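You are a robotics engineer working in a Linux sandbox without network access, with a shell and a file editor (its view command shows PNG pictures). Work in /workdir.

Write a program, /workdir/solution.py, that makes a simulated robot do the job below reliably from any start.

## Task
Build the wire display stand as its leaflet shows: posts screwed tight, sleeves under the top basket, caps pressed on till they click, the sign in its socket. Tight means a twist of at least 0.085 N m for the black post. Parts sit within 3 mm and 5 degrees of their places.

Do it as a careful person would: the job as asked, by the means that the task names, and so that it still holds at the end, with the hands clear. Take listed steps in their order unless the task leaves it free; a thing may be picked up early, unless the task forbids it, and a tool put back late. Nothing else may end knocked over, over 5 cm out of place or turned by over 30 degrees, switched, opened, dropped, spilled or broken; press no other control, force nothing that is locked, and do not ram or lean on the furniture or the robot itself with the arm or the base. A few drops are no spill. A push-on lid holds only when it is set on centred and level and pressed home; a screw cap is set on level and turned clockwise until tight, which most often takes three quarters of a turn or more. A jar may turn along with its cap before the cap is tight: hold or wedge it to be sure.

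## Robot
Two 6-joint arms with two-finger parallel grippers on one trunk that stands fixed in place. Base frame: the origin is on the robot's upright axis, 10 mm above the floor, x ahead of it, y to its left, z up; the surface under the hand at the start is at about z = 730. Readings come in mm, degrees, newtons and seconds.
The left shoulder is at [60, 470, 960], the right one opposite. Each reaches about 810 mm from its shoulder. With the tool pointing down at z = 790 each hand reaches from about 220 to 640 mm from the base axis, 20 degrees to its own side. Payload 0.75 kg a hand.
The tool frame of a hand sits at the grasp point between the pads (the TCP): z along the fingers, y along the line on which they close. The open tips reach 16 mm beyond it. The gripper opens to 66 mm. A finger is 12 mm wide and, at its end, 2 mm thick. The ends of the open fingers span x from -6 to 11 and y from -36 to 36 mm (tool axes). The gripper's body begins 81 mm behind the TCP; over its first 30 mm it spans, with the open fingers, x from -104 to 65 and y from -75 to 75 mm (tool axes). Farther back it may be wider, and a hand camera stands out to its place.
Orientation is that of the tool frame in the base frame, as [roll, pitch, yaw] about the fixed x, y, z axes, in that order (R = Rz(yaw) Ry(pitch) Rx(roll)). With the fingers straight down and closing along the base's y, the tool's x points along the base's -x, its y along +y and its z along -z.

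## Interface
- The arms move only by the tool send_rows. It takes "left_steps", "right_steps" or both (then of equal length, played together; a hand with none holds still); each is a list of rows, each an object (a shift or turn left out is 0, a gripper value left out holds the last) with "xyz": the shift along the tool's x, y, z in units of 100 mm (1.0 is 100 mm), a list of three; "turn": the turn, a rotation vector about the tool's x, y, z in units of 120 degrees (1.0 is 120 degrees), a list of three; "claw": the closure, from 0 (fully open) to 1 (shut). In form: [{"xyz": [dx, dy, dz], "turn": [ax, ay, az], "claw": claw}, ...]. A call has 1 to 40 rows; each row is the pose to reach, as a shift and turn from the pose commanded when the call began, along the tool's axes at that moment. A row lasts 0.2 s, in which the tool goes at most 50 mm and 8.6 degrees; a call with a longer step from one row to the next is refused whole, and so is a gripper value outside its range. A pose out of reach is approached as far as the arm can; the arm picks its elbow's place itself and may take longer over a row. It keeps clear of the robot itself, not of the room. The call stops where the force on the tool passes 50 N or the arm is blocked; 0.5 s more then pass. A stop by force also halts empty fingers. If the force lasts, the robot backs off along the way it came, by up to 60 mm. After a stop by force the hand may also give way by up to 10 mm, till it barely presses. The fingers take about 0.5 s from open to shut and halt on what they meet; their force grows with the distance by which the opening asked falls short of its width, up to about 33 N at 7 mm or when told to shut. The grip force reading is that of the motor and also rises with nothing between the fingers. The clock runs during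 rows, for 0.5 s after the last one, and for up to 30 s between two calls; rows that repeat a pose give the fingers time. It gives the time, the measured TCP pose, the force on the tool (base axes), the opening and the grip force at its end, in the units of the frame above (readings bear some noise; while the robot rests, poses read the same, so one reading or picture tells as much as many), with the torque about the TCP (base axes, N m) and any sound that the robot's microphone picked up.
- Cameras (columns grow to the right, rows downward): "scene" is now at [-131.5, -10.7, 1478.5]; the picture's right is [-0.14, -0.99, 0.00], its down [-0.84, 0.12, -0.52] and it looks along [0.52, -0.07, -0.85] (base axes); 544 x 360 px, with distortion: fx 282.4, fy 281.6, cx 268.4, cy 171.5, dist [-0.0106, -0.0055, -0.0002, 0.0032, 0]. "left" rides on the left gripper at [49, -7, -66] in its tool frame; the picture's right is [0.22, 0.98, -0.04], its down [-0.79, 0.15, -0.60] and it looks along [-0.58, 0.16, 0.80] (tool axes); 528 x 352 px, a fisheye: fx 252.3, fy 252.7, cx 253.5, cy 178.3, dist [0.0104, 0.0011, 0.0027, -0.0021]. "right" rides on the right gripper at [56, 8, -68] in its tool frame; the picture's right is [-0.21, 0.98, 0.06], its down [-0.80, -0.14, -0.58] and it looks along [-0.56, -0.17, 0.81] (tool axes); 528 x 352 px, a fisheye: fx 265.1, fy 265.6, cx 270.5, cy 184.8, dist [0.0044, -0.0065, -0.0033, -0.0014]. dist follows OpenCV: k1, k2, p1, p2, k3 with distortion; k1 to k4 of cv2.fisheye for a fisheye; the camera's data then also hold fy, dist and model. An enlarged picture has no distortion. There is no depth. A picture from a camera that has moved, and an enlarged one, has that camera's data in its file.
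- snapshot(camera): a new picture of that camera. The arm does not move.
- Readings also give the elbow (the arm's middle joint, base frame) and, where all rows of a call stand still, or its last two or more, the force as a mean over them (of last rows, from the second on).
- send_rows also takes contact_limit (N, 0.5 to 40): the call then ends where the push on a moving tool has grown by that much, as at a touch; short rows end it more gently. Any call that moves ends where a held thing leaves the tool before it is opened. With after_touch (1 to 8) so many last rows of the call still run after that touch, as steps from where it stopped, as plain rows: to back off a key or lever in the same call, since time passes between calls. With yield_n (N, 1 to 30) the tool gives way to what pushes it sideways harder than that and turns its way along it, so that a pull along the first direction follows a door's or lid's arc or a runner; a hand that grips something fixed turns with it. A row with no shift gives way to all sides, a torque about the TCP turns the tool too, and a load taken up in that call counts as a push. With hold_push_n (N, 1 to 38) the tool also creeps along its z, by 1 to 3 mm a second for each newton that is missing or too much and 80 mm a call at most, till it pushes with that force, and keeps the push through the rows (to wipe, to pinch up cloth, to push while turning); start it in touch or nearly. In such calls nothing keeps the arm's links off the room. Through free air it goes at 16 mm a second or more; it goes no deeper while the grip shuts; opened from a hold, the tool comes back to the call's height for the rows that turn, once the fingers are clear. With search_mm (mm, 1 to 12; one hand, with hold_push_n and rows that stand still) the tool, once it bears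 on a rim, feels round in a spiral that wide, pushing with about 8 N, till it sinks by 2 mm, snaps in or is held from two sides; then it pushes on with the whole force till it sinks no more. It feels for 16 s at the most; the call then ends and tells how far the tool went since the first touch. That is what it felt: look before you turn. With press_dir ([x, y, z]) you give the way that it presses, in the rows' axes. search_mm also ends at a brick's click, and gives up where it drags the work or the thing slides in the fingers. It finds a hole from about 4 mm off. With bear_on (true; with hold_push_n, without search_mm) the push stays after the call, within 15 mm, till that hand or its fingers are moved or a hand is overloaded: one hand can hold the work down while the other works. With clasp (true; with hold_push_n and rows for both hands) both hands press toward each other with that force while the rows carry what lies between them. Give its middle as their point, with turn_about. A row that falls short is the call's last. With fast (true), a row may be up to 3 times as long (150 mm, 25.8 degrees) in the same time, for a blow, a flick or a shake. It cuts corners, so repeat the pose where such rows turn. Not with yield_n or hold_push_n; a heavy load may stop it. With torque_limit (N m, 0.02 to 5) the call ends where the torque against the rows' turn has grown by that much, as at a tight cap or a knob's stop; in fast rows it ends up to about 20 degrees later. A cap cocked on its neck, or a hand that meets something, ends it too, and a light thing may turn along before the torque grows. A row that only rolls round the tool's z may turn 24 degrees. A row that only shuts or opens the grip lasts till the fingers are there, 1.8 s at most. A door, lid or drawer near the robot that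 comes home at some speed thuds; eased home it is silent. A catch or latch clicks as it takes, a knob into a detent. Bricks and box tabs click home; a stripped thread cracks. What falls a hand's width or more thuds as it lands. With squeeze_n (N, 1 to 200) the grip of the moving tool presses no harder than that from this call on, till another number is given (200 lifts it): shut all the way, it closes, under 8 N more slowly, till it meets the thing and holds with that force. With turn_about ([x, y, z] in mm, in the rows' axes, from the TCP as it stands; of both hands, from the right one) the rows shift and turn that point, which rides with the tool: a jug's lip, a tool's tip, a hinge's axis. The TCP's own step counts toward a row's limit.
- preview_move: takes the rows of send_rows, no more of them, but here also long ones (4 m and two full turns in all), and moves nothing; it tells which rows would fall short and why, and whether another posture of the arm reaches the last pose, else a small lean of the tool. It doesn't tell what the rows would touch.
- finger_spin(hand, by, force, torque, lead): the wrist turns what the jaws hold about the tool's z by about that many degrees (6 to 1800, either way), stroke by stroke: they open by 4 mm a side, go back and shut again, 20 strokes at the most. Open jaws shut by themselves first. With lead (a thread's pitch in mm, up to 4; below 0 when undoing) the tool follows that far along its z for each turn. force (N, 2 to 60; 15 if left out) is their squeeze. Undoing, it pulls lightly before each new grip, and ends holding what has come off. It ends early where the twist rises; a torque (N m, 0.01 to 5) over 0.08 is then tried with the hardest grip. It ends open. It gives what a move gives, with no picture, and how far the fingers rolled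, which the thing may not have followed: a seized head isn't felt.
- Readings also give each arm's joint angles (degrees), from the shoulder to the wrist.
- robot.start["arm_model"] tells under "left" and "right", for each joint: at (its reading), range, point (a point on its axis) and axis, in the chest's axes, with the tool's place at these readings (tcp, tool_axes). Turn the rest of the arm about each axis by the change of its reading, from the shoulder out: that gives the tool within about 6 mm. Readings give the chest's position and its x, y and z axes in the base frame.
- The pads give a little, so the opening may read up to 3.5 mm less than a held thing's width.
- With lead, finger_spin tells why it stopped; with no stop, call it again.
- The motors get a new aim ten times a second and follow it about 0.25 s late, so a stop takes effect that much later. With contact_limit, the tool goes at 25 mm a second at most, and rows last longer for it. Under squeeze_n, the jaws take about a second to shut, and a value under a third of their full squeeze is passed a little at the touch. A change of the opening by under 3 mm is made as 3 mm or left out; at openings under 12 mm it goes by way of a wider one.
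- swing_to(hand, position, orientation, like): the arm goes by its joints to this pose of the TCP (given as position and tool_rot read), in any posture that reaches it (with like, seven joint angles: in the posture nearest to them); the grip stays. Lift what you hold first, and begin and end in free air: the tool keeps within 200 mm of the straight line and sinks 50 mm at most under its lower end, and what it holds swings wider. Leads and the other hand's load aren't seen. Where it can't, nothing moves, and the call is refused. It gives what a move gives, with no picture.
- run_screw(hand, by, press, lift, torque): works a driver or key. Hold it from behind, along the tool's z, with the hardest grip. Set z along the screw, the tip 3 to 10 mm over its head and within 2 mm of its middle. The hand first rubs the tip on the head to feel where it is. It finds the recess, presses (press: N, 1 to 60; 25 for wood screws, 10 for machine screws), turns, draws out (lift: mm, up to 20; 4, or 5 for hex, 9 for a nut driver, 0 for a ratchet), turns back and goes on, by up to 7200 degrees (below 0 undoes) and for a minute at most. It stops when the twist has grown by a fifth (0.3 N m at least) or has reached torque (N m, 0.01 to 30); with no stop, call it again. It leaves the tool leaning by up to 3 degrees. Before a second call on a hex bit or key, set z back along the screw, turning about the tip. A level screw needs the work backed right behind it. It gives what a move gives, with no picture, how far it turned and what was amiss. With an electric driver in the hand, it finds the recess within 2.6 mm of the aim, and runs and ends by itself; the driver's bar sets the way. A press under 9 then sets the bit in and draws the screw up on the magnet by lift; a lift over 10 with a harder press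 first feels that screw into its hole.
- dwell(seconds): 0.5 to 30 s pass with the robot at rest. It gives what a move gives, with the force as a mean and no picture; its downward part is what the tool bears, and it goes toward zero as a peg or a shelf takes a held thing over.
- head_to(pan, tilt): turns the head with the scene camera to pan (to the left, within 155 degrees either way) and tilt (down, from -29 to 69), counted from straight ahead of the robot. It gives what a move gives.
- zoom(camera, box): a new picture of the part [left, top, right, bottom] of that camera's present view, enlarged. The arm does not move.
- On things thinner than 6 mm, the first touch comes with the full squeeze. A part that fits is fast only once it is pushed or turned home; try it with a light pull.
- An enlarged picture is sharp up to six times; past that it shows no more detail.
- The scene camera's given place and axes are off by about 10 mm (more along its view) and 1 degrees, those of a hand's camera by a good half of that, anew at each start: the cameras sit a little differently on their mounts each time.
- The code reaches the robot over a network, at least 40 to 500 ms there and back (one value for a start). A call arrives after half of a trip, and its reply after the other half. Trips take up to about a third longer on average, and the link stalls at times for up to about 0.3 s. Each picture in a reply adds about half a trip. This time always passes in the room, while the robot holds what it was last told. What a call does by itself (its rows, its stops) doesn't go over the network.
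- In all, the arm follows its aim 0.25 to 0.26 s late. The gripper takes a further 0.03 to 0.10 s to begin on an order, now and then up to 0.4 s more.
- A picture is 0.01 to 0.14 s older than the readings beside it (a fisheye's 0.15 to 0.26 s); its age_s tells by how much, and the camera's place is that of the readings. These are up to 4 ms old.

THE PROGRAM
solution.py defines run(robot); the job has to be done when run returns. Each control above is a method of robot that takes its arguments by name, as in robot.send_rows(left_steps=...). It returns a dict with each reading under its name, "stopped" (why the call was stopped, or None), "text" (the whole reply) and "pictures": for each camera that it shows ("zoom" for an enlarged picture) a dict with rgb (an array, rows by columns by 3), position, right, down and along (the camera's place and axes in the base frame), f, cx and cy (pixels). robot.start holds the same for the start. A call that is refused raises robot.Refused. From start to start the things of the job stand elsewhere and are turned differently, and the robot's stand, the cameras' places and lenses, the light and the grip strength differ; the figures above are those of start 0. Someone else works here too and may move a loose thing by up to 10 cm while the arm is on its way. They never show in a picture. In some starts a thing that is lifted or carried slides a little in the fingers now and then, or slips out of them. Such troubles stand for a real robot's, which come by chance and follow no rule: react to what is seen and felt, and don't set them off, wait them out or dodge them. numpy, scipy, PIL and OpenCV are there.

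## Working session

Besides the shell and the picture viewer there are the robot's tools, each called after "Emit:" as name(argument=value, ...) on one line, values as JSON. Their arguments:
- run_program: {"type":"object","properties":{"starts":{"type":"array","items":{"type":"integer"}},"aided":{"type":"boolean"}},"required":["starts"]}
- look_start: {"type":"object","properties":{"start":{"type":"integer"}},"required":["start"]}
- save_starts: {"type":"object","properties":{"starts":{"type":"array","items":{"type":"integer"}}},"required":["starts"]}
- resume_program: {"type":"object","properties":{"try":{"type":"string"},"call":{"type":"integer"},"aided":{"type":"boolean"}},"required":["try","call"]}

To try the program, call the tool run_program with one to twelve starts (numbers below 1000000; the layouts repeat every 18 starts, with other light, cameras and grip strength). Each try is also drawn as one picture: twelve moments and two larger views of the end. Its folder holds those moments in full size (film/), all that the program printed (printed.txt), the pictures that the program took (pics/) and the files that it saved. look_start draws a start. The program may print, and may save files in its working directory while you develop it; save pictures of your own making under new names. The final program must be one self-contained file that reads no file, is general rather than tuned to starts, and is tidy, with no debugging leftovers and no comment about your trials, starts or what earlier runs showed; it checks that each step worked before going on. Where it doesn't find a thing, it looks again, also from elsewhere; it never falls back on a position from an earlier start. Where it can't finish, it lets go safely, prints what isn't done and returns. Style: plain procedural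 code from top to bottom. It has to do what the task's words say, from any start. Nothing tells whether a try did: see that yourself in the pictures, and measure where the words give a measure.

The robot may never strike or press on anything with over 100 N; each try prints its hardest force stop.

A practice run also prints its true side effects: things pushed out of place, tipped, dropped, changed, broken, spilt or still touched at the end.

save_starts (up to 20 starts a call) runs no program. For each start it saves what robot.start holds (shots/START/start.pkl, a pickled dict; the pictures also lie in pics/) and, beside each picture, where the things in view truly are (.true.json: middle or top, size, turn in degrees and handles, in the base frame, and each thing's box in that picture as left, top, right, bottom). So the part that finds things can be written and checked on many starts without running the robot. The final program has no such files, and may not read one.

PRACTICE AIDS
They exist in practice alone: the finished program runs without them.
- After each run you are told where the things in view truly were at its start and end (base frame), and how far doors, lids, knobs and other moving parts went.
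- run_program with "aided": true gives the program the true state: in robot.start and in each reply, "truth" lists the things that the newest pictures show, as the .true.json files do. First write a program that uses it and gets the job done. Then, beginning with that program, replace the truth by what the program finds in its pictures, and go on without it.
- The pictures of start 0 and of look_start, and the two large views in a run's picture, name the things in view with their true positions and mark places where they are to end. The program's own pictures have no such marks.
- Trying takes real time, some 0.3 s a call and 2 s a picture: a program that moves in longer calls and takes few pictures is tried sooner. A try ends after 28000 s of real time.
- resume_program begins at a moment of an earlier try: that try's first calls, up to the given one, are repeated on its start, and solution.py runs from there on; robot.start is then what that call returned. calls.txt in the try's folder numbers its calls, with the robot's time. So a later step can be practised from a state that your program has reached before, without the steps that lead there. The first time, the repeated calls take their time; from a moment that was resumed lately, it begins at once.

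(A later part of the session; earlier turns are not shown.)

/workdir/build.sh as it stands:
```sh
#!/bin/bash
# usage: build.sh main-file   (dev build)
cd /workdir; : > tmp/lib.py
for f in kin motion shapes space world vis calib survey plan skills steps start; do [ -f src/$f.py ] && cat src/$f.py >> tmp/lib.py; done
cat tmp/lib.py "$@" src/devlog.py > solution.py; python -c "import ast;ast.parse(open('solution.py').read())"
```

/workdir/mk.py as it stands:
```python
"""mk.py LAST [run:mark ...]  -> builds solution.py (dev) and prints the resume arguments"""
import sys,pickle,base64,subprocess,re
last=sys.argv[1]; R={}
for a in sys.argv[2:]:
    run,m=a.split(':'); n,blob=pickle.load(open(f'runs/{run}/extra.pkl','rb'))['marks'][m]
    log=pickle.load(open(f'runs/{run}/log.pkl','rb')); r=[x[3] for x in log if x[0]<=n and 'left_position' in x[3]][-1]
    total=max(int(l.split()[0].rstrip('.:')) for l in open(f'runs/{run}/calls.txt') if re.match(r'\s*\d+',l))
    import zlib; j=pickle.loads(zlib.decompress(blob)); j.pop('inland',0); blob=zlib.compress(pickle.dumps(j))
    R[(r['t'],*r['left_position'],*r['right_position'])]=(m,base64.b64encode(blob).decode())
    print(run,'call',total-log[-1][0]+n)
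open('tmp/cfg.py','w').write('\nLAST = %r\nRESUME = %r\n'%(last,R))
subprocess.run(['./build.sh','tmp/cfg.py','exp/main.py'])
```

View /workdir/tmp/s.png

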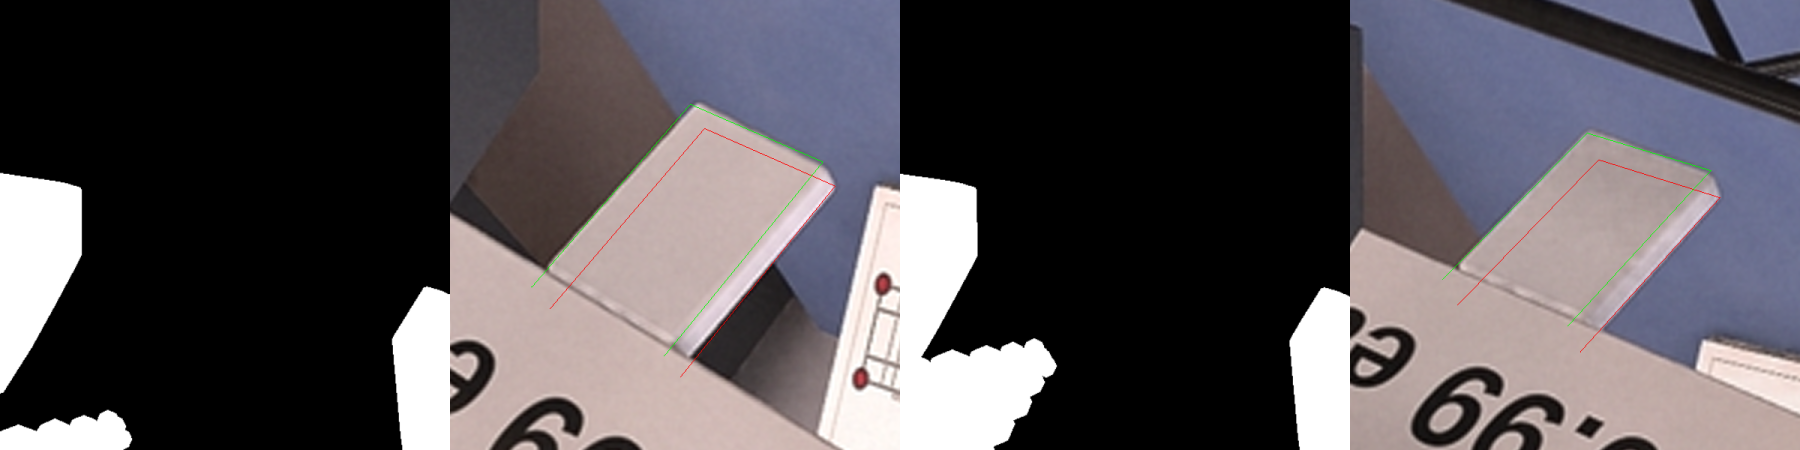

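```bash
cd /workdir; wc src/*.py exp/main.py mk.py
```

```text
   206   1437  12209 src/calib.py
    55    330   2791 src/devlog.py
   190    871   6476 src/kin.py
   200   1181   9551 src/motion.py
   277   2300  17546 src/plan.py
   107    646   4418 src/shapes.py
   424   2470  20349 src/skills.py
   111    751   5720 src/space.py
    17     71    821 src/start.py
   116    644   5443 src/steps.py
   189   1133   9263 src/survey.py
   332   2394  18717 src/vis.py
    53    453   3116 src/world.py
    23    149   1335 exp/main.py
    12     55    870 mk.py
  2312  14885 118625 total
```

```bash
cd /workdir; cat src/kin.py src/motion.py
```

```text
"""Builds the wire display stand with two arms and their hand cameras.

Lengths are in mm and angles in degrees. A pose is a 4 x 4 matrix; most functions also take stacks of them.
"""
import cv2
import numpy as np
from scipy import ndimage
from scipy.linalg import block_diag
from scipy.optimize import linear_sum_assignment
from scipy.sparse.csgraph import dijkstra
from scipy.spatial.transform import Rotation


class Trouble(Exception):
    """A step that could not be done."""


# ---------------------------------------------------------------- poses

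UP = np.array([0.0, 0.0, 1.0])
ORIGIN = np.zeros(3)


def rot_about(axis, deg):
    i, j = (axis + 1) % 3, (axis + 2) % 3
    out = np.zeros(np.shape(deg) + (3, 3))
    out[..., axis, axis] = 1.0
    out[..., i, i] = out[..., j, j] = np.cos(np.radians(deg))
    out[..., j, i] = np.sin(np.radians(deg))
    out[..., i, j] = -out[..., j, i]
    return out


def rot_x(deg):
    return rot_about(0, deg)


def rot_y(deg):
    return rot_about(1, deg)


def rot_z(deg):
    return rot_about(2, deg)


def rot_of(vector):
    return Rotation.from_rotvec(vector, degrees=True).as_matrix()


def vector_of(rot):
    return Rotation.from_matrix(rot).as_rotvec(degrees=True)


def pose(rot, position=ORIGIN):
    out = np.zeros(np.broadcast_shapes(np.shape(rot)[:-2], np.shape(position)[:-1]) + (4, 4))
    out[..., :3, :3] = rot
    out[..., :3, 3] = position
    out[..., 3, 3] = 1.0
    return out


def shift(position):
    return pose(np.eye(3), position)


def inverse(frame):
    back = np.swapaxes(frame[..., :3, :3], -1, -2)
    return pose(back, -(back @ frame[..., :3, 3:])[..., 0])


def apply(frame, points):
    points = np.asarray(points, float)
    turned = points @ np.swapaxes(frame[..., :3, :3], -1, -2)
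    return turned + (frame[..., :3, 3] if points.ndim == 1 or frame.ndim == 2 else frame[..., None, :3, 3])


def length(v):
    return np.linalg.norm(v, axis=-1)


def unit(v):
    return np.asarray(v, float) / np.maximum(length(v), 1e-12)[..., None]


def wrap(deg, period=360.0):
    return (deg + period / 2) % period - period / 2


def angle_of(y, x):
    return np.degrees(np.arctan2(y, x))


def yaw_of(frame):
    return angle_of(frame[..., 1, 0], frame[..., 0, 0])


def tilt_of(frame):
    return angle_of(length(frame[..., :2, 2]), frame[..., 2, 2])


def grid(*axes):
    return np.stack(np.meshgrid(*axes, indexing="ij"), -1).reshape(-1, len(axes)).astype(float)


def pose_gap(goal, frame, point=ORIGIN):
    """The shift of a point that rides on a frame, and the turn, that lead from the frame to the goal."""
    return np.append(apply(goal, point) - apply(frame, point), vector_of(goal[:3, :3] @ frame[:3, :3].T))


# ---------------------------------------------------------------- the arms' build

HANDS = ("left", "right")
OTHER = {"left": "right", "right": "left"}
SIDE = {"left": -1.0, "right": 1.0}
SHOULDER = {"left": np.array([60.0, 470.0, 960.0]), "right": np.array([60.0, -470.0, 960.0])}
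UPPER_ARM = np.array([59.55, 0.0, 300.0])
FOREARM = 300.0
HAND_LENGTH = 199.7
JOINT_LOW = np.array([-168.0, -98.0, 22.0, -165.0, -96.0, -165.0])
JOINT_HIGH = np.array([168.0, 69.0, 170.0, 165.0, 118.0, 165.0])
TOOL_IN_LINK = rot_y(90.0)
FULL_OPENING = 66.0


def chain(hand, q):
    """Tool pose, a point on each joint's axis, and the axes, for joint angles q."""
    s = SIDE[hand]
    waist = rot_z(s * q[..., 0])
    elbow = SHOULDER[hand] + waist @ rot_y(q[..., 1]) @ UPPER_ARM
    fore = waist @ rot_y(q[..., 1] + q[..., 2] - 90.0)
    wrist = elbow + FOREARM * fore[..., 0]
    rolled = fore @ rot_x(s * q[..., 3])
    link = rolled @ rot_y(q[..., 4]) @ rot_x(s * q[..., 5])
    shoulder = np.broadcast_to(SHOULDER[hand], elbow.shape)
    points = np.stack([shoulder, shoulder, elbow, wrist, wrist, wrist], -2)
    axes = np.stack([s * waist[..., 2], waist[..., 1], waist[..., 1],
                     s * fore[..., 0], rolled[..., 1], s * link[..., 0]], -2)
    return pose(link @ TOOL_IN_LINK, wrist + HAND_LENGTH * link[..., 0]), points, axes


def forward(hand, q):
    return chain(hand, q)[0]


def jacobian(hand, q, point=ORIGIN):
    """Tool pose, and the shift of a point on the tool and its turn for one degree of each joint."""
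    tool, points, axes = chain(hand, q)
    return tool, np.vstack([np.radians(np.cross(axes, apply(tool, point) - points)).T, axes.T])


def joints_for(hand, tool):
    """Joint angles for a tool pose, with the forearm rolled least; NaN where it is out of reach."""
    s = SIDE[hand]
    wrist = tool[..., :3, 3] - HAND_LENGTH * tool[..., :3, 2] - SHOULDER[hand]
    upper, span, crook = length(UPPER_ARM), length(wrist), angle_of(UPPER_ARM[0], UPPER_ARM[2])
    raised = np.arccos(np.clip((upper ** 2 + span ** 2 - FOREARM ** 2) / (2 * upper * span), -1, 1))
    bent = np.arccos(np.clip((span ** 2 - upper ** 2 - FOREARM ** 2) / (2 * upper * FOREARM), -1, 1))
    yaw = angle_of(wrist[..., 1], wrist[..., 0])
    q1 = angle_of(length(wrist[..., :2]), wrist[..., 2]) - np.degrees(raised) - crook
    q2 = np.degrees(bent) + crook
    link = rot_y(90.0 - q1 - q2) @ rot_z(-yaw) @ tool[..., :3, :3] @ TOOL_IN_LINK.T
    q3 = wrap(angle_of(link[..., 1, 0], -link[..., 2, 0]), 180.0)
    link = rot_x(-q3) @ link
    q4 = angle_of(-link[..., 2, 0], link[..., 0, 0])
    q5 = angle_of(-link[..., 1, 2], link[..., 1, 1])
    q = np.stack([s * yaw, q1, q2, s * q3, q4, s * q5], -1)
    return np.where(np.all((q >= JOINT_LOW) & (q <= JOINT_HIGH), -1, keepdims=True), q, np.nan)


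def solve_near(hand, goal, q, point=ORIGIN):
    """Joint angles close to q that bring a point of the tool to its place at the goal pose."""
    weight = np.array([1, 1, 1, 3, 3, 3.0])
    start = q
    for _ in range(12):
        tool, slopes = jacobian(hand, q, point)
        step = np.linalg.lstsq(np.vstack([slopes * weight[:, None], 0.15 * np.eye(6)]),
                               np.append(pose_gap(goal, tool, point) * weight, 0.15 * (start - q)), rcond=None)[0]
        q = np.clip(q + step / max(1.0, np.abs(step).max() / 15), JOINT_LOW - 2, JOINT_HIGH + 2)
        if np.abs(step).max() < 0.005:
            break
    return q


def tool_rot(heading, tilt, roll=0.0):
    """Tool axes: fingers tilted from straight down toward the heading, then rolled about themselves."""
    return rot_z(heading) @ rot_y(180.0 - tilt) @ rot_z(roll)


def bearing(hand, point):
    return angle_of(point[..., 1] - SHOULDER[hand][1], point[..., 0] - SHOULDER[hand][0])


# ---------------------------------------------------------------- reading and moving the arms

WEIGHT = {"base": 0.0, "basket": 0.38, "post": 0.03, "sleeve": 0.0, "cap": 0.0, "sign": 0.0}
SHOULDER_STRENGTH = 11.3        # N m of gravity against which a shoulder still rises


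def gravity_torques(hand, q, kg=0.0, centre=ORIGIN):
    """What each joint bears of the arm's weight and of a load, whose centre is given in the tool's frame."""
    tool, points, axes = chain(hand, q)
    shoulder, elbow, wrist = (points[..., k, :] for k in (1, 2, 3))
    masses = ((0.8, 0.35 * shoulder + 0.65 * elbow, 2), (0.75, (elbow + wrist) / 2, 3),
              (0.8, apply(tool, [-15.0, 0.0, -115.0]), 6), (kg, (tool @ shift(centre))[..., :3, 3], 6))
    return sum(-9.81e-3 * kg * np.cross(axes, place[..., None, :] - points)[..., 2] * (np.arange(6) < joints)
               for kg, place, joints in masses)


def burden(job, hand, q):
    load = job[hand]["load"]
    if load:
        return gravity_torques(hand, q, WEIGHT[load["kind"]], load["held"][:3, 3])
    return gravity_torques(hand, q, -job[hand].get("push", 0.0) / 9.81)


def note_readings(job, reply):
    """Keep both arms' readings; the pose reading sharpens the coarser joint readings."""
    for hand in HANDS:
        arm = job[hand]
        read = pose(Rotation.from_euler("xyz", reply[hand + "_tool_rot"], degrees=True).as_matrix(),
                    reply[hand + "_position"])
        q = np.delete(np.array(reply[hand + "_joint angles"], float), 2)
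        tool, slopes = jacobian(hand, q)
        weight = np.array([1, 1, 1, 2, 2, 2.0])
        q += np.linalg.lstsq(np.vstack([slopes * weight[:, None], 2 * np.eye(6)]),
                             np.append(pose_gap(read, tool) * weight, np.zeros(6)), rcond=None)[0]
        arm["way"] = np.clip(arm["way"] + (q - arm.get("q", q)) / 0.25, -1, 1)
        arm.update(q=q, read=read, width=reply[hand + "_width"], gravity=burden(job, hand, q),
                   force=np.array(reply[hand + "_wrist_force"]), torque=np.array(reply[hand + "_ft_torque"]))
    job.update(still=False, heard=job.get("heard", "") + str(reply.get("heard") or ""))
    return reply


def rest(job):
    """Let the arms come to rest, so that readings and pictures agree."""
    if not job["still"]:
        note_readings(job, job["robot"].dwell(seconds=0.5))
        job["still"] = True


def joint_errors(errors, gravity, way):
    """By how much the joints truly differ from their readings: offset, give under load, and play."""
    return errors[:6] + errors[6:12] * gravity + errors[12:18] * way


def true_joints(job, hand):
    arm = job[hand]
    return arm["q"] + joint_errors(arm["errors"], arm["gravity"], arm["way"])


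def true_tool(job, hand):
    return forward(hand, true_joints(job, hand))


def command_for(job, hand, q, way):
    """The command that leaves the soft joints truly at q when they arrive going this way (0: staying)."""
    arm, gravity = job[hand], burden(job, hand, q)
    sag = np.array([0, 0.155, 0.125, 0.75, 0.42, 0]) * gravity + arm["sag"]
    friction = np.array([0.11, 0.34 + 0.068 * abs(gravity[1]), 0.3 + 0.055 * abs(gravity[2]), 0.12, 0.22, 0.22]) + arm["friction"]
    return q - joint_errors(arm["errors"], gravity, np.where(way, way, arm["way"])) - sag + way * friction


def swing_to_command(job, hand, command):
    goal = forward(hand, command)
    reply = note_readings(job, job["robot"].swing_to(
        hand=hand, position=goal[:3, 3].tolist(), like=np.insert(command, 2, 0.0).tolist(),
        orientation=Rotation.from_matrix(goal[:3, :3]).as_euler("xyz", degrees=True).tolist()))
    job[hand]["aim"] = command_for(job, hand, true_joints(job, hand), np.zeros(6)) if reply["stopped"] else command
    return reply


def play(job, hand, commands, opening=None, **options):
    """Send joint commands as rows. Tells whether all of them were played."""
    arm = job[hand]
    filled, last = [], arm["aim"]
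    for q in commands:
        gap = pose_gap(forward(hand, q), forward(hand, last))
        turn_limit = 23.0 if np.array_equal(q[:5], arm["aim"][:5]) and np.array_equal(q[:5], last[:5]) else 7.5
        count = int(max(1, np.ceil(length(gap[:3]) / 42), np.ceil(length(gap[3:]) / turn_limit),
                        np.ceil(np.abs(q - last).max() / 23)))
        filled += list(np.linspace(last, q, count + 1)[1:])
        last = q
    for first in range(0, len(filled), 40):
        batch = np.array(filled[first:first + 40])
        rows = [{"xyz": (step[:3, 3] / 100).tolist(), "turn": (vector_of(step[:3, :3]) / 120).tolist()}
                for step in inverse(forward(hand, arm["aim"])) @ forward(hand, batch)]
        if opening is not None:
            rows[0]["claw"] = float(np.clip(1 - opening / FULL_OPENING, 0, 1))
        reply = note_readings(job, job["robot"].send_rows(**{hand + "_steps": rows}, **options))
        arm["aim"] = batch[-1]
        if reply["stopped"]:
            note(job, "stop", reply["stopped"])  #dev
            arm["aim"] = command_for(job, hand, true_joints(job, hand), np.zeros(6))
            return False
    return True


def follow(job, hand, path, learn=True, **options):
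    """Lead the true joints along a path, allowing for sag and friction, and learn from where they end."""
    arm = job[hand]
    last, commands = true_joints(job, hand), []
    for q in path:
        way = np.sign(q - last) * (np.abs(q - last) > 0.02)
        commands.append(command_for(job, hand, q, way))
        last = q
    done = play(job, hand, commands, **options)
    if done and learn and abs(arm["force"][2]) < 12:
        miss = np.clip(true_joints(job, hand) - last, -0.8, 0.8) * [1, 1, 1, abs(last[4]) > 25, 1, 0]
        arm["sag"] = np.clip(arm["sag"] + 0.35 * miss, -1.5, 1.5)
        arm["friction"] = np.clip(arm["friction"] - 0.15 * miss * way, -0.1, 0.3)
    return done


def straight_joints(hand, q, goal, step, point=ORIGIN):
    """Joint angles along the straight way from q to the goal pose."""
    first = forward(hand, q)
    gap = pose_gap(goal, first)
    path = [q]
    for share in np.linspace(0, 1, int(max(length(gap[:3]) / step, length(gap[3:]) / 4.0)) + 2)[1:]:
        between = pose(rot_of(gap[3:] * share) @ first[:3, :3], first[:3, 3] + gap[:3] * share)
        path.append(solve_near(hand, between, path[-1], point))
    return path[1:]


def glide(job, hand, goal, step=10.0, point=ORIGIN, **options):
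    """Move the true tool along a straight line, step mm a row."""
    return follow(job, hand, straight_joints(hand, true_joints(job, hand), goal, step, point), **options)


def nudge(job, hand, wanted, point=ORIGIN, lever=0.0, learn=True, rows=1):
    """Shift and turn the tool a little, by as few joints as will do it, since each joint that moves adds its error.

    The shift is that of the given point of the tool; a degree of turn counts as lever millimetres.
    """
    q = true_joints(job, hand)
    weight = np.append([1.0, 1.0, 0.3], lever * np.array([0.3, 0.3, 1.0]))
    slopes = jacobian(hand, q, point)[1] * weight[:, None]
    choices = []
    for used in grid(*[(0, 1)] * 6):
        step = np.linalg.lstsq(np.vstack([slopes * used, 0.4 * np.eye(6)]), np.append(wanted * weight, np.zeros(6)), rcond=None)[0]
        cost = length(slopes @ step - wanted * weight) ** 2 + used @ [0.12, 0.1, 0.2, 0.6, 0.2, 0.1] + 0.4 * step @ step
        choices.append((cost, step))
    return follow(job, hand, np.linspace(q, q + min(choices, key=lambda choice: choice[0])[1], rows + 1)[1:], learn)


def settle(job, hand, goal, point=ORIGIN, within=0.8, height=1.5, tries=5, lever=0.0):
    """Creep till a point of the tool stands where the goal pose puts it. Returns what is still missing."""
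    for attempt in range(tries + 1):
        gap = pose_gap(goal, true_tool(job, hand), point)
        there = np.hypot(length(gap[:2]), lever * gap[5]) < within and abs(gap[2]) + lever * length(gap[3:5]) / 2 < height
        aligned = length(gap[3:]) < 1.2 or attempt > 1
        if attempt == tries or job[hand]["force"][2] > 15 or (there and aligned):
            return gap[:3]
        if aligned and length(gap[:3]) < 6:
            nudge(job, hand, gap, point, lever)
        else:
            glide(job, hand, goal, 6.0, point)


def swing(job, hand, q, halvings=3):
    """Go by the joints to the true angles q."""
    start = true_joints(job, hand)
    job[hand]["sag"] *= 0.5
    try:
        reply = swing_to_command(job, hand, command_for(job, hand, q, np.sign(np.round(q - start))))
    except job["robot"].Refused as refusal:
        if not halvings:
            raise Trouble("the %s arm cannot swing: %s" % (hand, refusal))
        swing(job, hand, (start + q) / 2, halvings - 1)
        swing(job, hand, q, halvings - 1)
        return
    if reply["stopped"]:
        raise Trouble("the %s arm was stopped on its way: %s" % (hand, reply["stopped"]))


def travel(job, hand, goal):
    """Bring an arm to true joint angles by a clear way; slowly, if it carries the basket."""
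    load = job[hand]["load"]
    for q in route(job, hand, goal):
        if load and load["kind"] == "basket":
            start = true_joints(job, hand)
            if not follow(job, hand, np.linspace(start, q, 3 + int(np.abs((q - start) / [2, 2, 2, 5, 4, 6]).max()))[1:]):
                raise Trouble("the %s arm was stopped on its way" % hand)
        swing(job, hand, q)
    rest(job)


def set_grip(job, hand, opening, squeeze=200):
    play(job, hand, [job[hand]["aim"]], opening, squeeze_n=squeeze)
    return job[hand]["width"]
```

```bash
cd /workdir; cat src/shapes.py src/space.py src/world.py
```

```text
# ---------------------------------------------------------------- the kit's shapes, at full size

WANTED = {"sign": 1, "post": 4, "sleeve": 4, "cap": 4}
ROUND = ("post", "sleeve", "cap")
CORNERS = np.array([[110.0, 60.0, 0.0], [-110.0, 60.0, 0.0], [-110.0, -60.0, 0.0], [110.0, -60.0, 0.0]])
SHELF_HEIGHT = 17.7
WIRE_PITCH = 18.5
STUD_FOOT = 58.0
STUD_TOP = 67.0
POST_LENGTH = 150.0
RING_TOP = 98.0
FLANGE = 3.1
SLEEVE_TOP = 26.0
TONGUE = 10.0
PLATE_FOOT = 28.2
BAND_FOOT = 58.8
SIGN_TOP = 76.0
SOCKET = np.array([0.0, 67.6, 23.6])


def rod(start, end, radius, end_radius=None):
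    return [*start, *end, radius, radius if end_radius is None else end_radius]


def lathe(profile, places=(ORIGIN,)):
    """Upright rods from (bottom, top, bottom radius, top radius) rows."""
    return [rod((x, y, z0), (x, y, z1), r0, r1) for x, y, _ in places for z0, z1, r0, r1 in profile]


def wire_shelf(z):
    rods = [rod((x, -60, z + 4.3), (x, 60, z + 4.3), 1.2) for x in WIRE_PITCH * np.arange(-4, 5)]
    heights = (z + 1.95, z + 21.7)
    xs, ys = np.linspace(-96.6, 96.6, 9), np.linspace(-46.6, 46.6, 5)
    for s in (1, -1):
        for h in heights:
            rods += [rod((-97, 60 * s, h), (97, 60 * s, h), 1.8), rod((110 * s, -47, h), (110 * s, 47, h), 1.8)]
        rods.append(rod((-110, 30 * s, z + 1.8), (110, 30 * s, z + 1.8), 1.8))
        rods += [rod((xs[k], 60 * s, heights[k % 2]), (xs[k + 1], 60 * s, heights[1 - k % 2]), 1.3) for k in range(8)]
        rods += [rod((110 * s, ys[k], heights[k % 2]), (110 * s, ys[k + 1], heights[1 - k % 2]), 1.3) for k in range(4)]
    return rods


SHAPES = {
    "base": lathe([(0, 4.4, 11, 11), (4.4, 16.8, 7.6, 7.6), (16.8, 41.6, 13.4, 13.4), (41.6, STUD_FOOT, 7.8, 7.8)], CORNERS)
    + wire_shelf(SHELF_HEIGHT),
    "basket": lathe([(0, 24.1, 14, 14)], CORNERS) + wire_shelf(0.0),
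    "post": lathe([(0, RING_TOP - 1.4, 7.94, 7.94), (RING_TOP - 1.4, RING_TOP, 10.18, 10.18),
                   (RING_TOP, POST_LENGTH - 0.9, 7.94, 7.94), (POST_LENGTH - 0.9, POST_LENGTH, 7.94, 6.94)]),
    "sleeve": lathe([(0, FLANGE, 13.9, 13.9), (FLANGE, SLEEVE_TOP, 11, 10.14)]),
    "cap": lathe([(0, 12.9, 10.8, 10.8), (12.9, 16, 10.8, 8)]),
}


def circle(radius, z):
    return rot_z(np.arange(0, 361, 15.0)) @ [radius, 0, z]


def box_edges(low, high):
    """The twelve edges of a box, each with the ways that the faces on both sides of it look."""
    middle, half = np.add(low, high) / 2, np.subtract(high, low) / 2
    return [(middle + half * (one * first + other * second + np.outer((-1, 1), along)), one * first, other * second)
            for along, first, second in (np.roll(np.eye(3), k, axis=0) for k in range(3)) for one, other in grid((-1, 1), (-1, 1))]


def sign_lines():
    band = [(grid((-50, 50), (2 * side,), (z,)), [0, side, 0], ORIGIN) for side in (1, -1) for z in (BAND_FOOT, SIGN_TOP)]
    return band + box_edges((-50, -2, PLATE_FOOT), (50, 2, SIGN_TOP)) + box_edges((-TONGUE, -2, 0), (TONGUE, 2, PLATE_FOOT))


# Lines of points that show where just one of the two faces beside them looks toward the camera.
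LINES = {"post": [(circle(6.94, POST_LENGTH), UP, ORIGIN)], "sleeve": [(circle(8.42, SLEEVE_TOP), UP, ORIGIN)],
         "cap": [(circle(8, 16), UP, ORIGIN)], "sign": sign_lines()}


def rods_of(job, kind):
    return np.array(SHAPES.get(kind, [])).reshape(-1, 8) * job["scale"]


def shape_of(job, kind):
    return rods_of(job, kind), [(line * job["scale"], np.array(faces)) for line, *faces in LINES.get(kind, [])]


def things_of(job, *kinds):
    return [thing for thing in job["things"] if thing["kind"] in kinds]


def new_thing(job, kind, frame):
    job["things"].append({"kind": kind, "pose": frame, "state": "loose", "doubt": doubt_of(0.3, 1.0)})
    return job["things"][-1]


def points_along(rods, spacing):
    """Points on the rods' axes, with the radius there and the length that each stands for."""
    points = []
    for one in rods:
        span = length(one[3:6] - one[:3])
        count = int(np.ceil(span / spacing))
        points += [[*(one[:3] + t * (one[3:6] - one[:3])), one[6], span / count] for t in (np.arange(count) + 0.5) / count]
    return np.array(points)


def outer_points(job, thing):
    """The corners of a box round a thing."""
    balls = thing_balls(job, thing["kind"])
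    return apply(thing["pose"], grid(*zip((balls[:, :3] - balls[:, 3:]).min(0), (balls[:, :3] + balls[:, 3:]).max(0))))


# ---------------------------------------------------------------- keeping clear of things

# Balls (x, y, z, radius) that cover one finger, from its pad outward, and the rest of the hand.
FINGER_BALLS = np.array([[0, 1, 13, 3], [5, 1, 13, 3], [-1, 2.5, 6, 4], [6, 2.5, 6, 4], [-3, 4, -2, 5], [8, 4, -2, 5],
                         [-5, 6, -12, 6.5], [9, 6, -12, 6.5], [-8, 10, -25, 9], [10, 10, -25, 9],
                         [-11, 16, -42, 13], [12, 16, -42, 13], [-13, 20, -62, 18], [13, 20, -62, 18]])
HAND_BALLS = np.vstack([grid((-6, 6), (-61, -44, -27, 27, 44, 61), (-89,), (16,)), grid((-15, 15), (-12, 12), (-96,), (22,)),
                        [[-88, -8, -115, 32], [-88, 8, -115, 32], [-50, 0, -135, 25], [42, 0, -110, 16],
                         [0, 0, -125, 40], [0, 0, -160, 38], [0, 0, -200, 38]]])


def prism(centre, yaw, half, rounding, bottom, top):
    """An upright obstacle whose ground plan is a rectangle, widened all round by the rounding."""
    return [centre[0], centre[1], np.cos(np.radians(yaw)), np.sin(np.radians(yaw)), *half, rounding, bottom, top]


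def ball_gaps(balls, prisms):
    """Distance of each ball from the nearest prism."""
    x, y, z, radius = np.moveaxis(balls, -1, 0).astype(np.float32)
    gap = np.full(x.shape, 1000.0, np.float32)
    for cx, cy, c, s, half_x, half_y, rounding, bottom, top in np.float32(prisms):
        along = np.maximum(np.abs(c * (x - cx) + s * (y - cy)) - half_x, 0)
        across = np.maximum(np.abs(c * (y - cy) - s * (x - cx)) - half_y, 0)
        beside = np.maximum(np.sqrt(along ** 2 + across ** 2) - rounding, 0)
        beyond = np.maximum(np.maximum(bottom - z, z - top), 0)
        gap = np.minimum(gap, np.sqrt(beside ** 2 + beyond ** 2))
    return gap - radius


def placed_balls(frame, balls):
    centres = apply(frame, balls[:, :3])
    return np.concatenate([centres, np.broadcast_to(balls[:, 3:], centres.shape[:-1] + (1,))], -1)


def hand_balls(job, hand, opening=None):
    """Balls that cover a hand, in the tool's frame: as it is now with its load, or empty at a given opening."""
    arm = job[hand]
    finger = FINGER_BALLS + [0, (arm["width"] if opening is None else opening) / 2, 0, 0]
    camera = np.append(apply(arm["mount"], [0, 0, -9.0]), 15.0)
    balls = [finger, finger * [1, -1, 1, 1], HAND_BALLS, [camera, (camera + [42, 0, -110, 11]) / 2]]
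    if opening is None and arm["load"]:
        balls.append(placed_balls(arm["load"]["held"], thing_balls(job, arm["load"]["kind"])))
    return np.vstack(balls)


def arm_balls(hand, q, balls):
    tool, points, _ = chain(hand, q)
    share = np.linspace(0.15, 1.0, 7)[:, None]
    fore = points[..., 3:4, :] * (1 - share) + points[..., 2:3, :] * share
    return np.concatenate([placed_balls(tool, balls), np.insert(fore, 3, 38.0, axis=-1)], -2)


def clearance(job, hand, q, balls, prisms):
    """Least distance of an arm at joint angles q from the prisms."""
    return ball_gaps(arm_balls(hand, q, balls), prisms).min(-1)


def gap_to_other_arm(job, hand, q, balls):
    mine = arm_balls(hand, q, balls).astype(np.float32)
    gap = np.full(mine.shape[:-1], 1000.0)
    for ball in arm_balls(OTHER[hand], true_joints(job, OTHER[hand]), hand_balls(job, OTHER[hand])):
        gap = np.minimum(gap, length(mine[..., :3] - ball[:3]) - ball[3])
    return (gap - mine[..., 3]).min(-1) - 10.0


def free_room(job, hand, q, balls, prisms):
    return np.minimum(clearance(job, hand, q, balls, prisms), gap_to_other_arm(job, hand, q, balls))


def route(job, hand, goal):
    """Joint angles to pass, one after the other, on a clear way to the goal."""
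    start, balls, prisms = true_joints(job, hand), hand_balls(job, hand), obstacles(job)
    travel = np.array([9.0, 9.0, 7.0, 3.0, 4.5, 2.5])
    ends = np.array([start, goal])
    at_ends = free_room(job, hand, ends, balls, prisms)
    chance = np.random.default_rng(0)

    def is_clear(first, last, margin):
        qs = np.linspace(first, last, 3 + int(length((last - first) * travel) / 12))
        heights = forward(hand, qs)[:, 2, 3]
        needed = np.min(at_ends - 1.0 + length((qs[:, None] - ends) * travel) / 12, axis=1)
        too_heavy = last[1] < first[1] - 1 and burden(job, hand, qs[-len(qs) // 2:])[:, 1].max() > SHOULDER_STRENGTH
        return (heights.min() > min(heights[0], heights[-1]) - 30 and not too_heavy
                and np.all(free_room(job, hand, qs, balls, prisms) >= np.minimum(needed, margin)))

    for count, margin in ((0, 20.0), (150, 20.0), (500, 12.0), (1200, 6.0)):
        spread = np.array([12, 12, 15, 25, 25, 30]) * chance.uniform(0.2, 2.0, (count, 1))
        nodes = start + (goal - start) * np.clip(chance.uniform(-0.3, 1.3, (count, 1)), 0, 1)
        nodes += spread * (chance.normal(size=(count, 6)) - [0, 1, 0.3, 0, 0, 0])
        nodes = np.clip(nodes, JOINT_LOW, JOINT_HIGH)
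        nodes = np.vstack([ends, nodes[(free_room(job, hand, nodes, balls, prisms) > margin + 8)
                                       & (np.abs(nodes[:, 4]) > 10)]])
        cost = length((nodes[:, None] - nodes) * travel) + 120.0
        passed = set()
        for _ in range(count + 1):
            before = dijkstra(cost, indices=1, return_predecessors=True)[1]
            if before[0] < 0:
                break
            path = [0]
            while path[-1] != 1:
                a, b = path[-1], before[path[-1]]
                if (a, b) not in passed and not is_clear(nodes[a], nodes[b], margin):
                    cost[a, b] = cost[b, a] = 0.0
                    break
                passed.add((a, b))
                path.append(b)
            else:
                return nodes[path[1:]]
    raise Trouble("the %s arm finds no clear way" % hand)


def thing_balls(job, kind):
    """Balls that cover a thing, in its own frame."""
    if kind in ("base", "basket"):
        balls = grid(np.linspace(-110, 110, 9), np.linspace(-60, 60, 5), (12,), (14,))
        if kind == "base":
            balls = np.vstack([balls + [0, 0, SHELF_HEIGHT, 0], grid((-110, 110), (-60, 60), (11, 57), (11,))])
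    elif kind == "sign":
        balls = np.vstack([grid(np.linspace(-42, 42, 6), (0,), (38, 53, 68), (8,)), grid((-5, 5), (0,), (6, 18), (6,))])
    else:
        balls = {"post": grid((0,), (0,), np.linspace(9, 141, 11), (9.5,)), "cap": np.array([[0, 0, 8, 12.0]]),
                 "sleeve": np.array([[0, 0, 9, 15.0], [0, 0, 17, 12.0]])}[kind]
    return balls * job["scale"]


def box_in(frame, centre, half, rounding, bottom, top):
    """A prism given in an upright frame."""
    return prism(apply(frame, [*centre[:2], 0]), yaw_of(frame), half, rounding, frame[2, 3] + bottom, frame[2, 3] + top)


# Front and left side from the table's corner, bottom and top: the side table's slab and frame, and what stands on it.
SIDE_TABLE = ((-50, -10, 130, 162), (-20, -40, -700, 162), (180, -40, 0, 210), (180, -80, 0, 700), (70, -260, 0, 300),
              (40, 130, 490, 700))


def room_prisms(job):
    """The table, the robot's bench, the leaflet, and the higher table with its lamp beyond the table's right edge."""
    corner = shift(UP * job["table"]) @ job["corner"]
    return [prism((600, 0), 0, (2000, 2000), 0, 0, job["table"]),
            prism((-100, 0), 0, (310, 2000), 0, 0, 840),
            prism((1290, 0), 0, (500, 2000), 0, 0, job["table"] + 300),
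            *(box_in(corner, (front + 500, left - 500), (500, 500), 0, bottom, top) for front, left, bottom, top in SIDE_TABLE)]


def thing_prisms(job, kind, frame):
    if tilt_of(frame) > 20:
        return [prism(ball, 0, (0, 0), ball[3], ball[2] - ball[3], ball[2] + ball[3])
                for ball in placed_balls(frame, thing_balls(job, kind))]
    boxes = {"base": [(0, 0, 112, 62, 0, SHELF_HEIGHT, SHELF_HEIGHT + 24)] + [(x, y, 0, 0, 13, 0, STUD_TOP) for x, y, _ in CORNERS],
             "basket": [(0, 0, 112, 62, 0, 0, 24), (0, 66, 14, 6, 0, 0, 26)] + [(x, y, 0, 0, 14, 0, 24) for x, y, _ in CORNERS],
             "sign": [(0, 0, 50, 2, 0, PLATE_FOOT, SIGN_TOP), (0, 0, TONGUE, 2, 0, 0, PLATE_FOOT)],
             "post": [(0, 0, 0, 0, 10, 0, POST_LENGTH)], "sleeve": [(0, 0, 0, 0, 13, 0, 26)], "cap": [(0, 0, 0, 0, 11, 0, 16)]}
    return [box_in(frame, box[:2], box[2:4], *box[4:]) for box in np.array(boxes[kind]) * job["scale"]]


def obstacles(job, ignore=()):
    """All that stands in the arms' way. Till the table has been surveyed, the arms keep high above it."""
    if not job["surveyed"]:
        return room_prisms(job) + [prism((740, 0), 0, (500, 2000), 0, 0, job["table"] + 165)]
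    standing = [thing for thing in job["things"] if thing["state"] not in ("held", "lost")
                and not any(thing is other for other in ignore)]
    return room_prisms(job) + job["clutter"] + [one for thing in standing for one in thing_prisms(job, thing["kind"], thing["pose"])]
```

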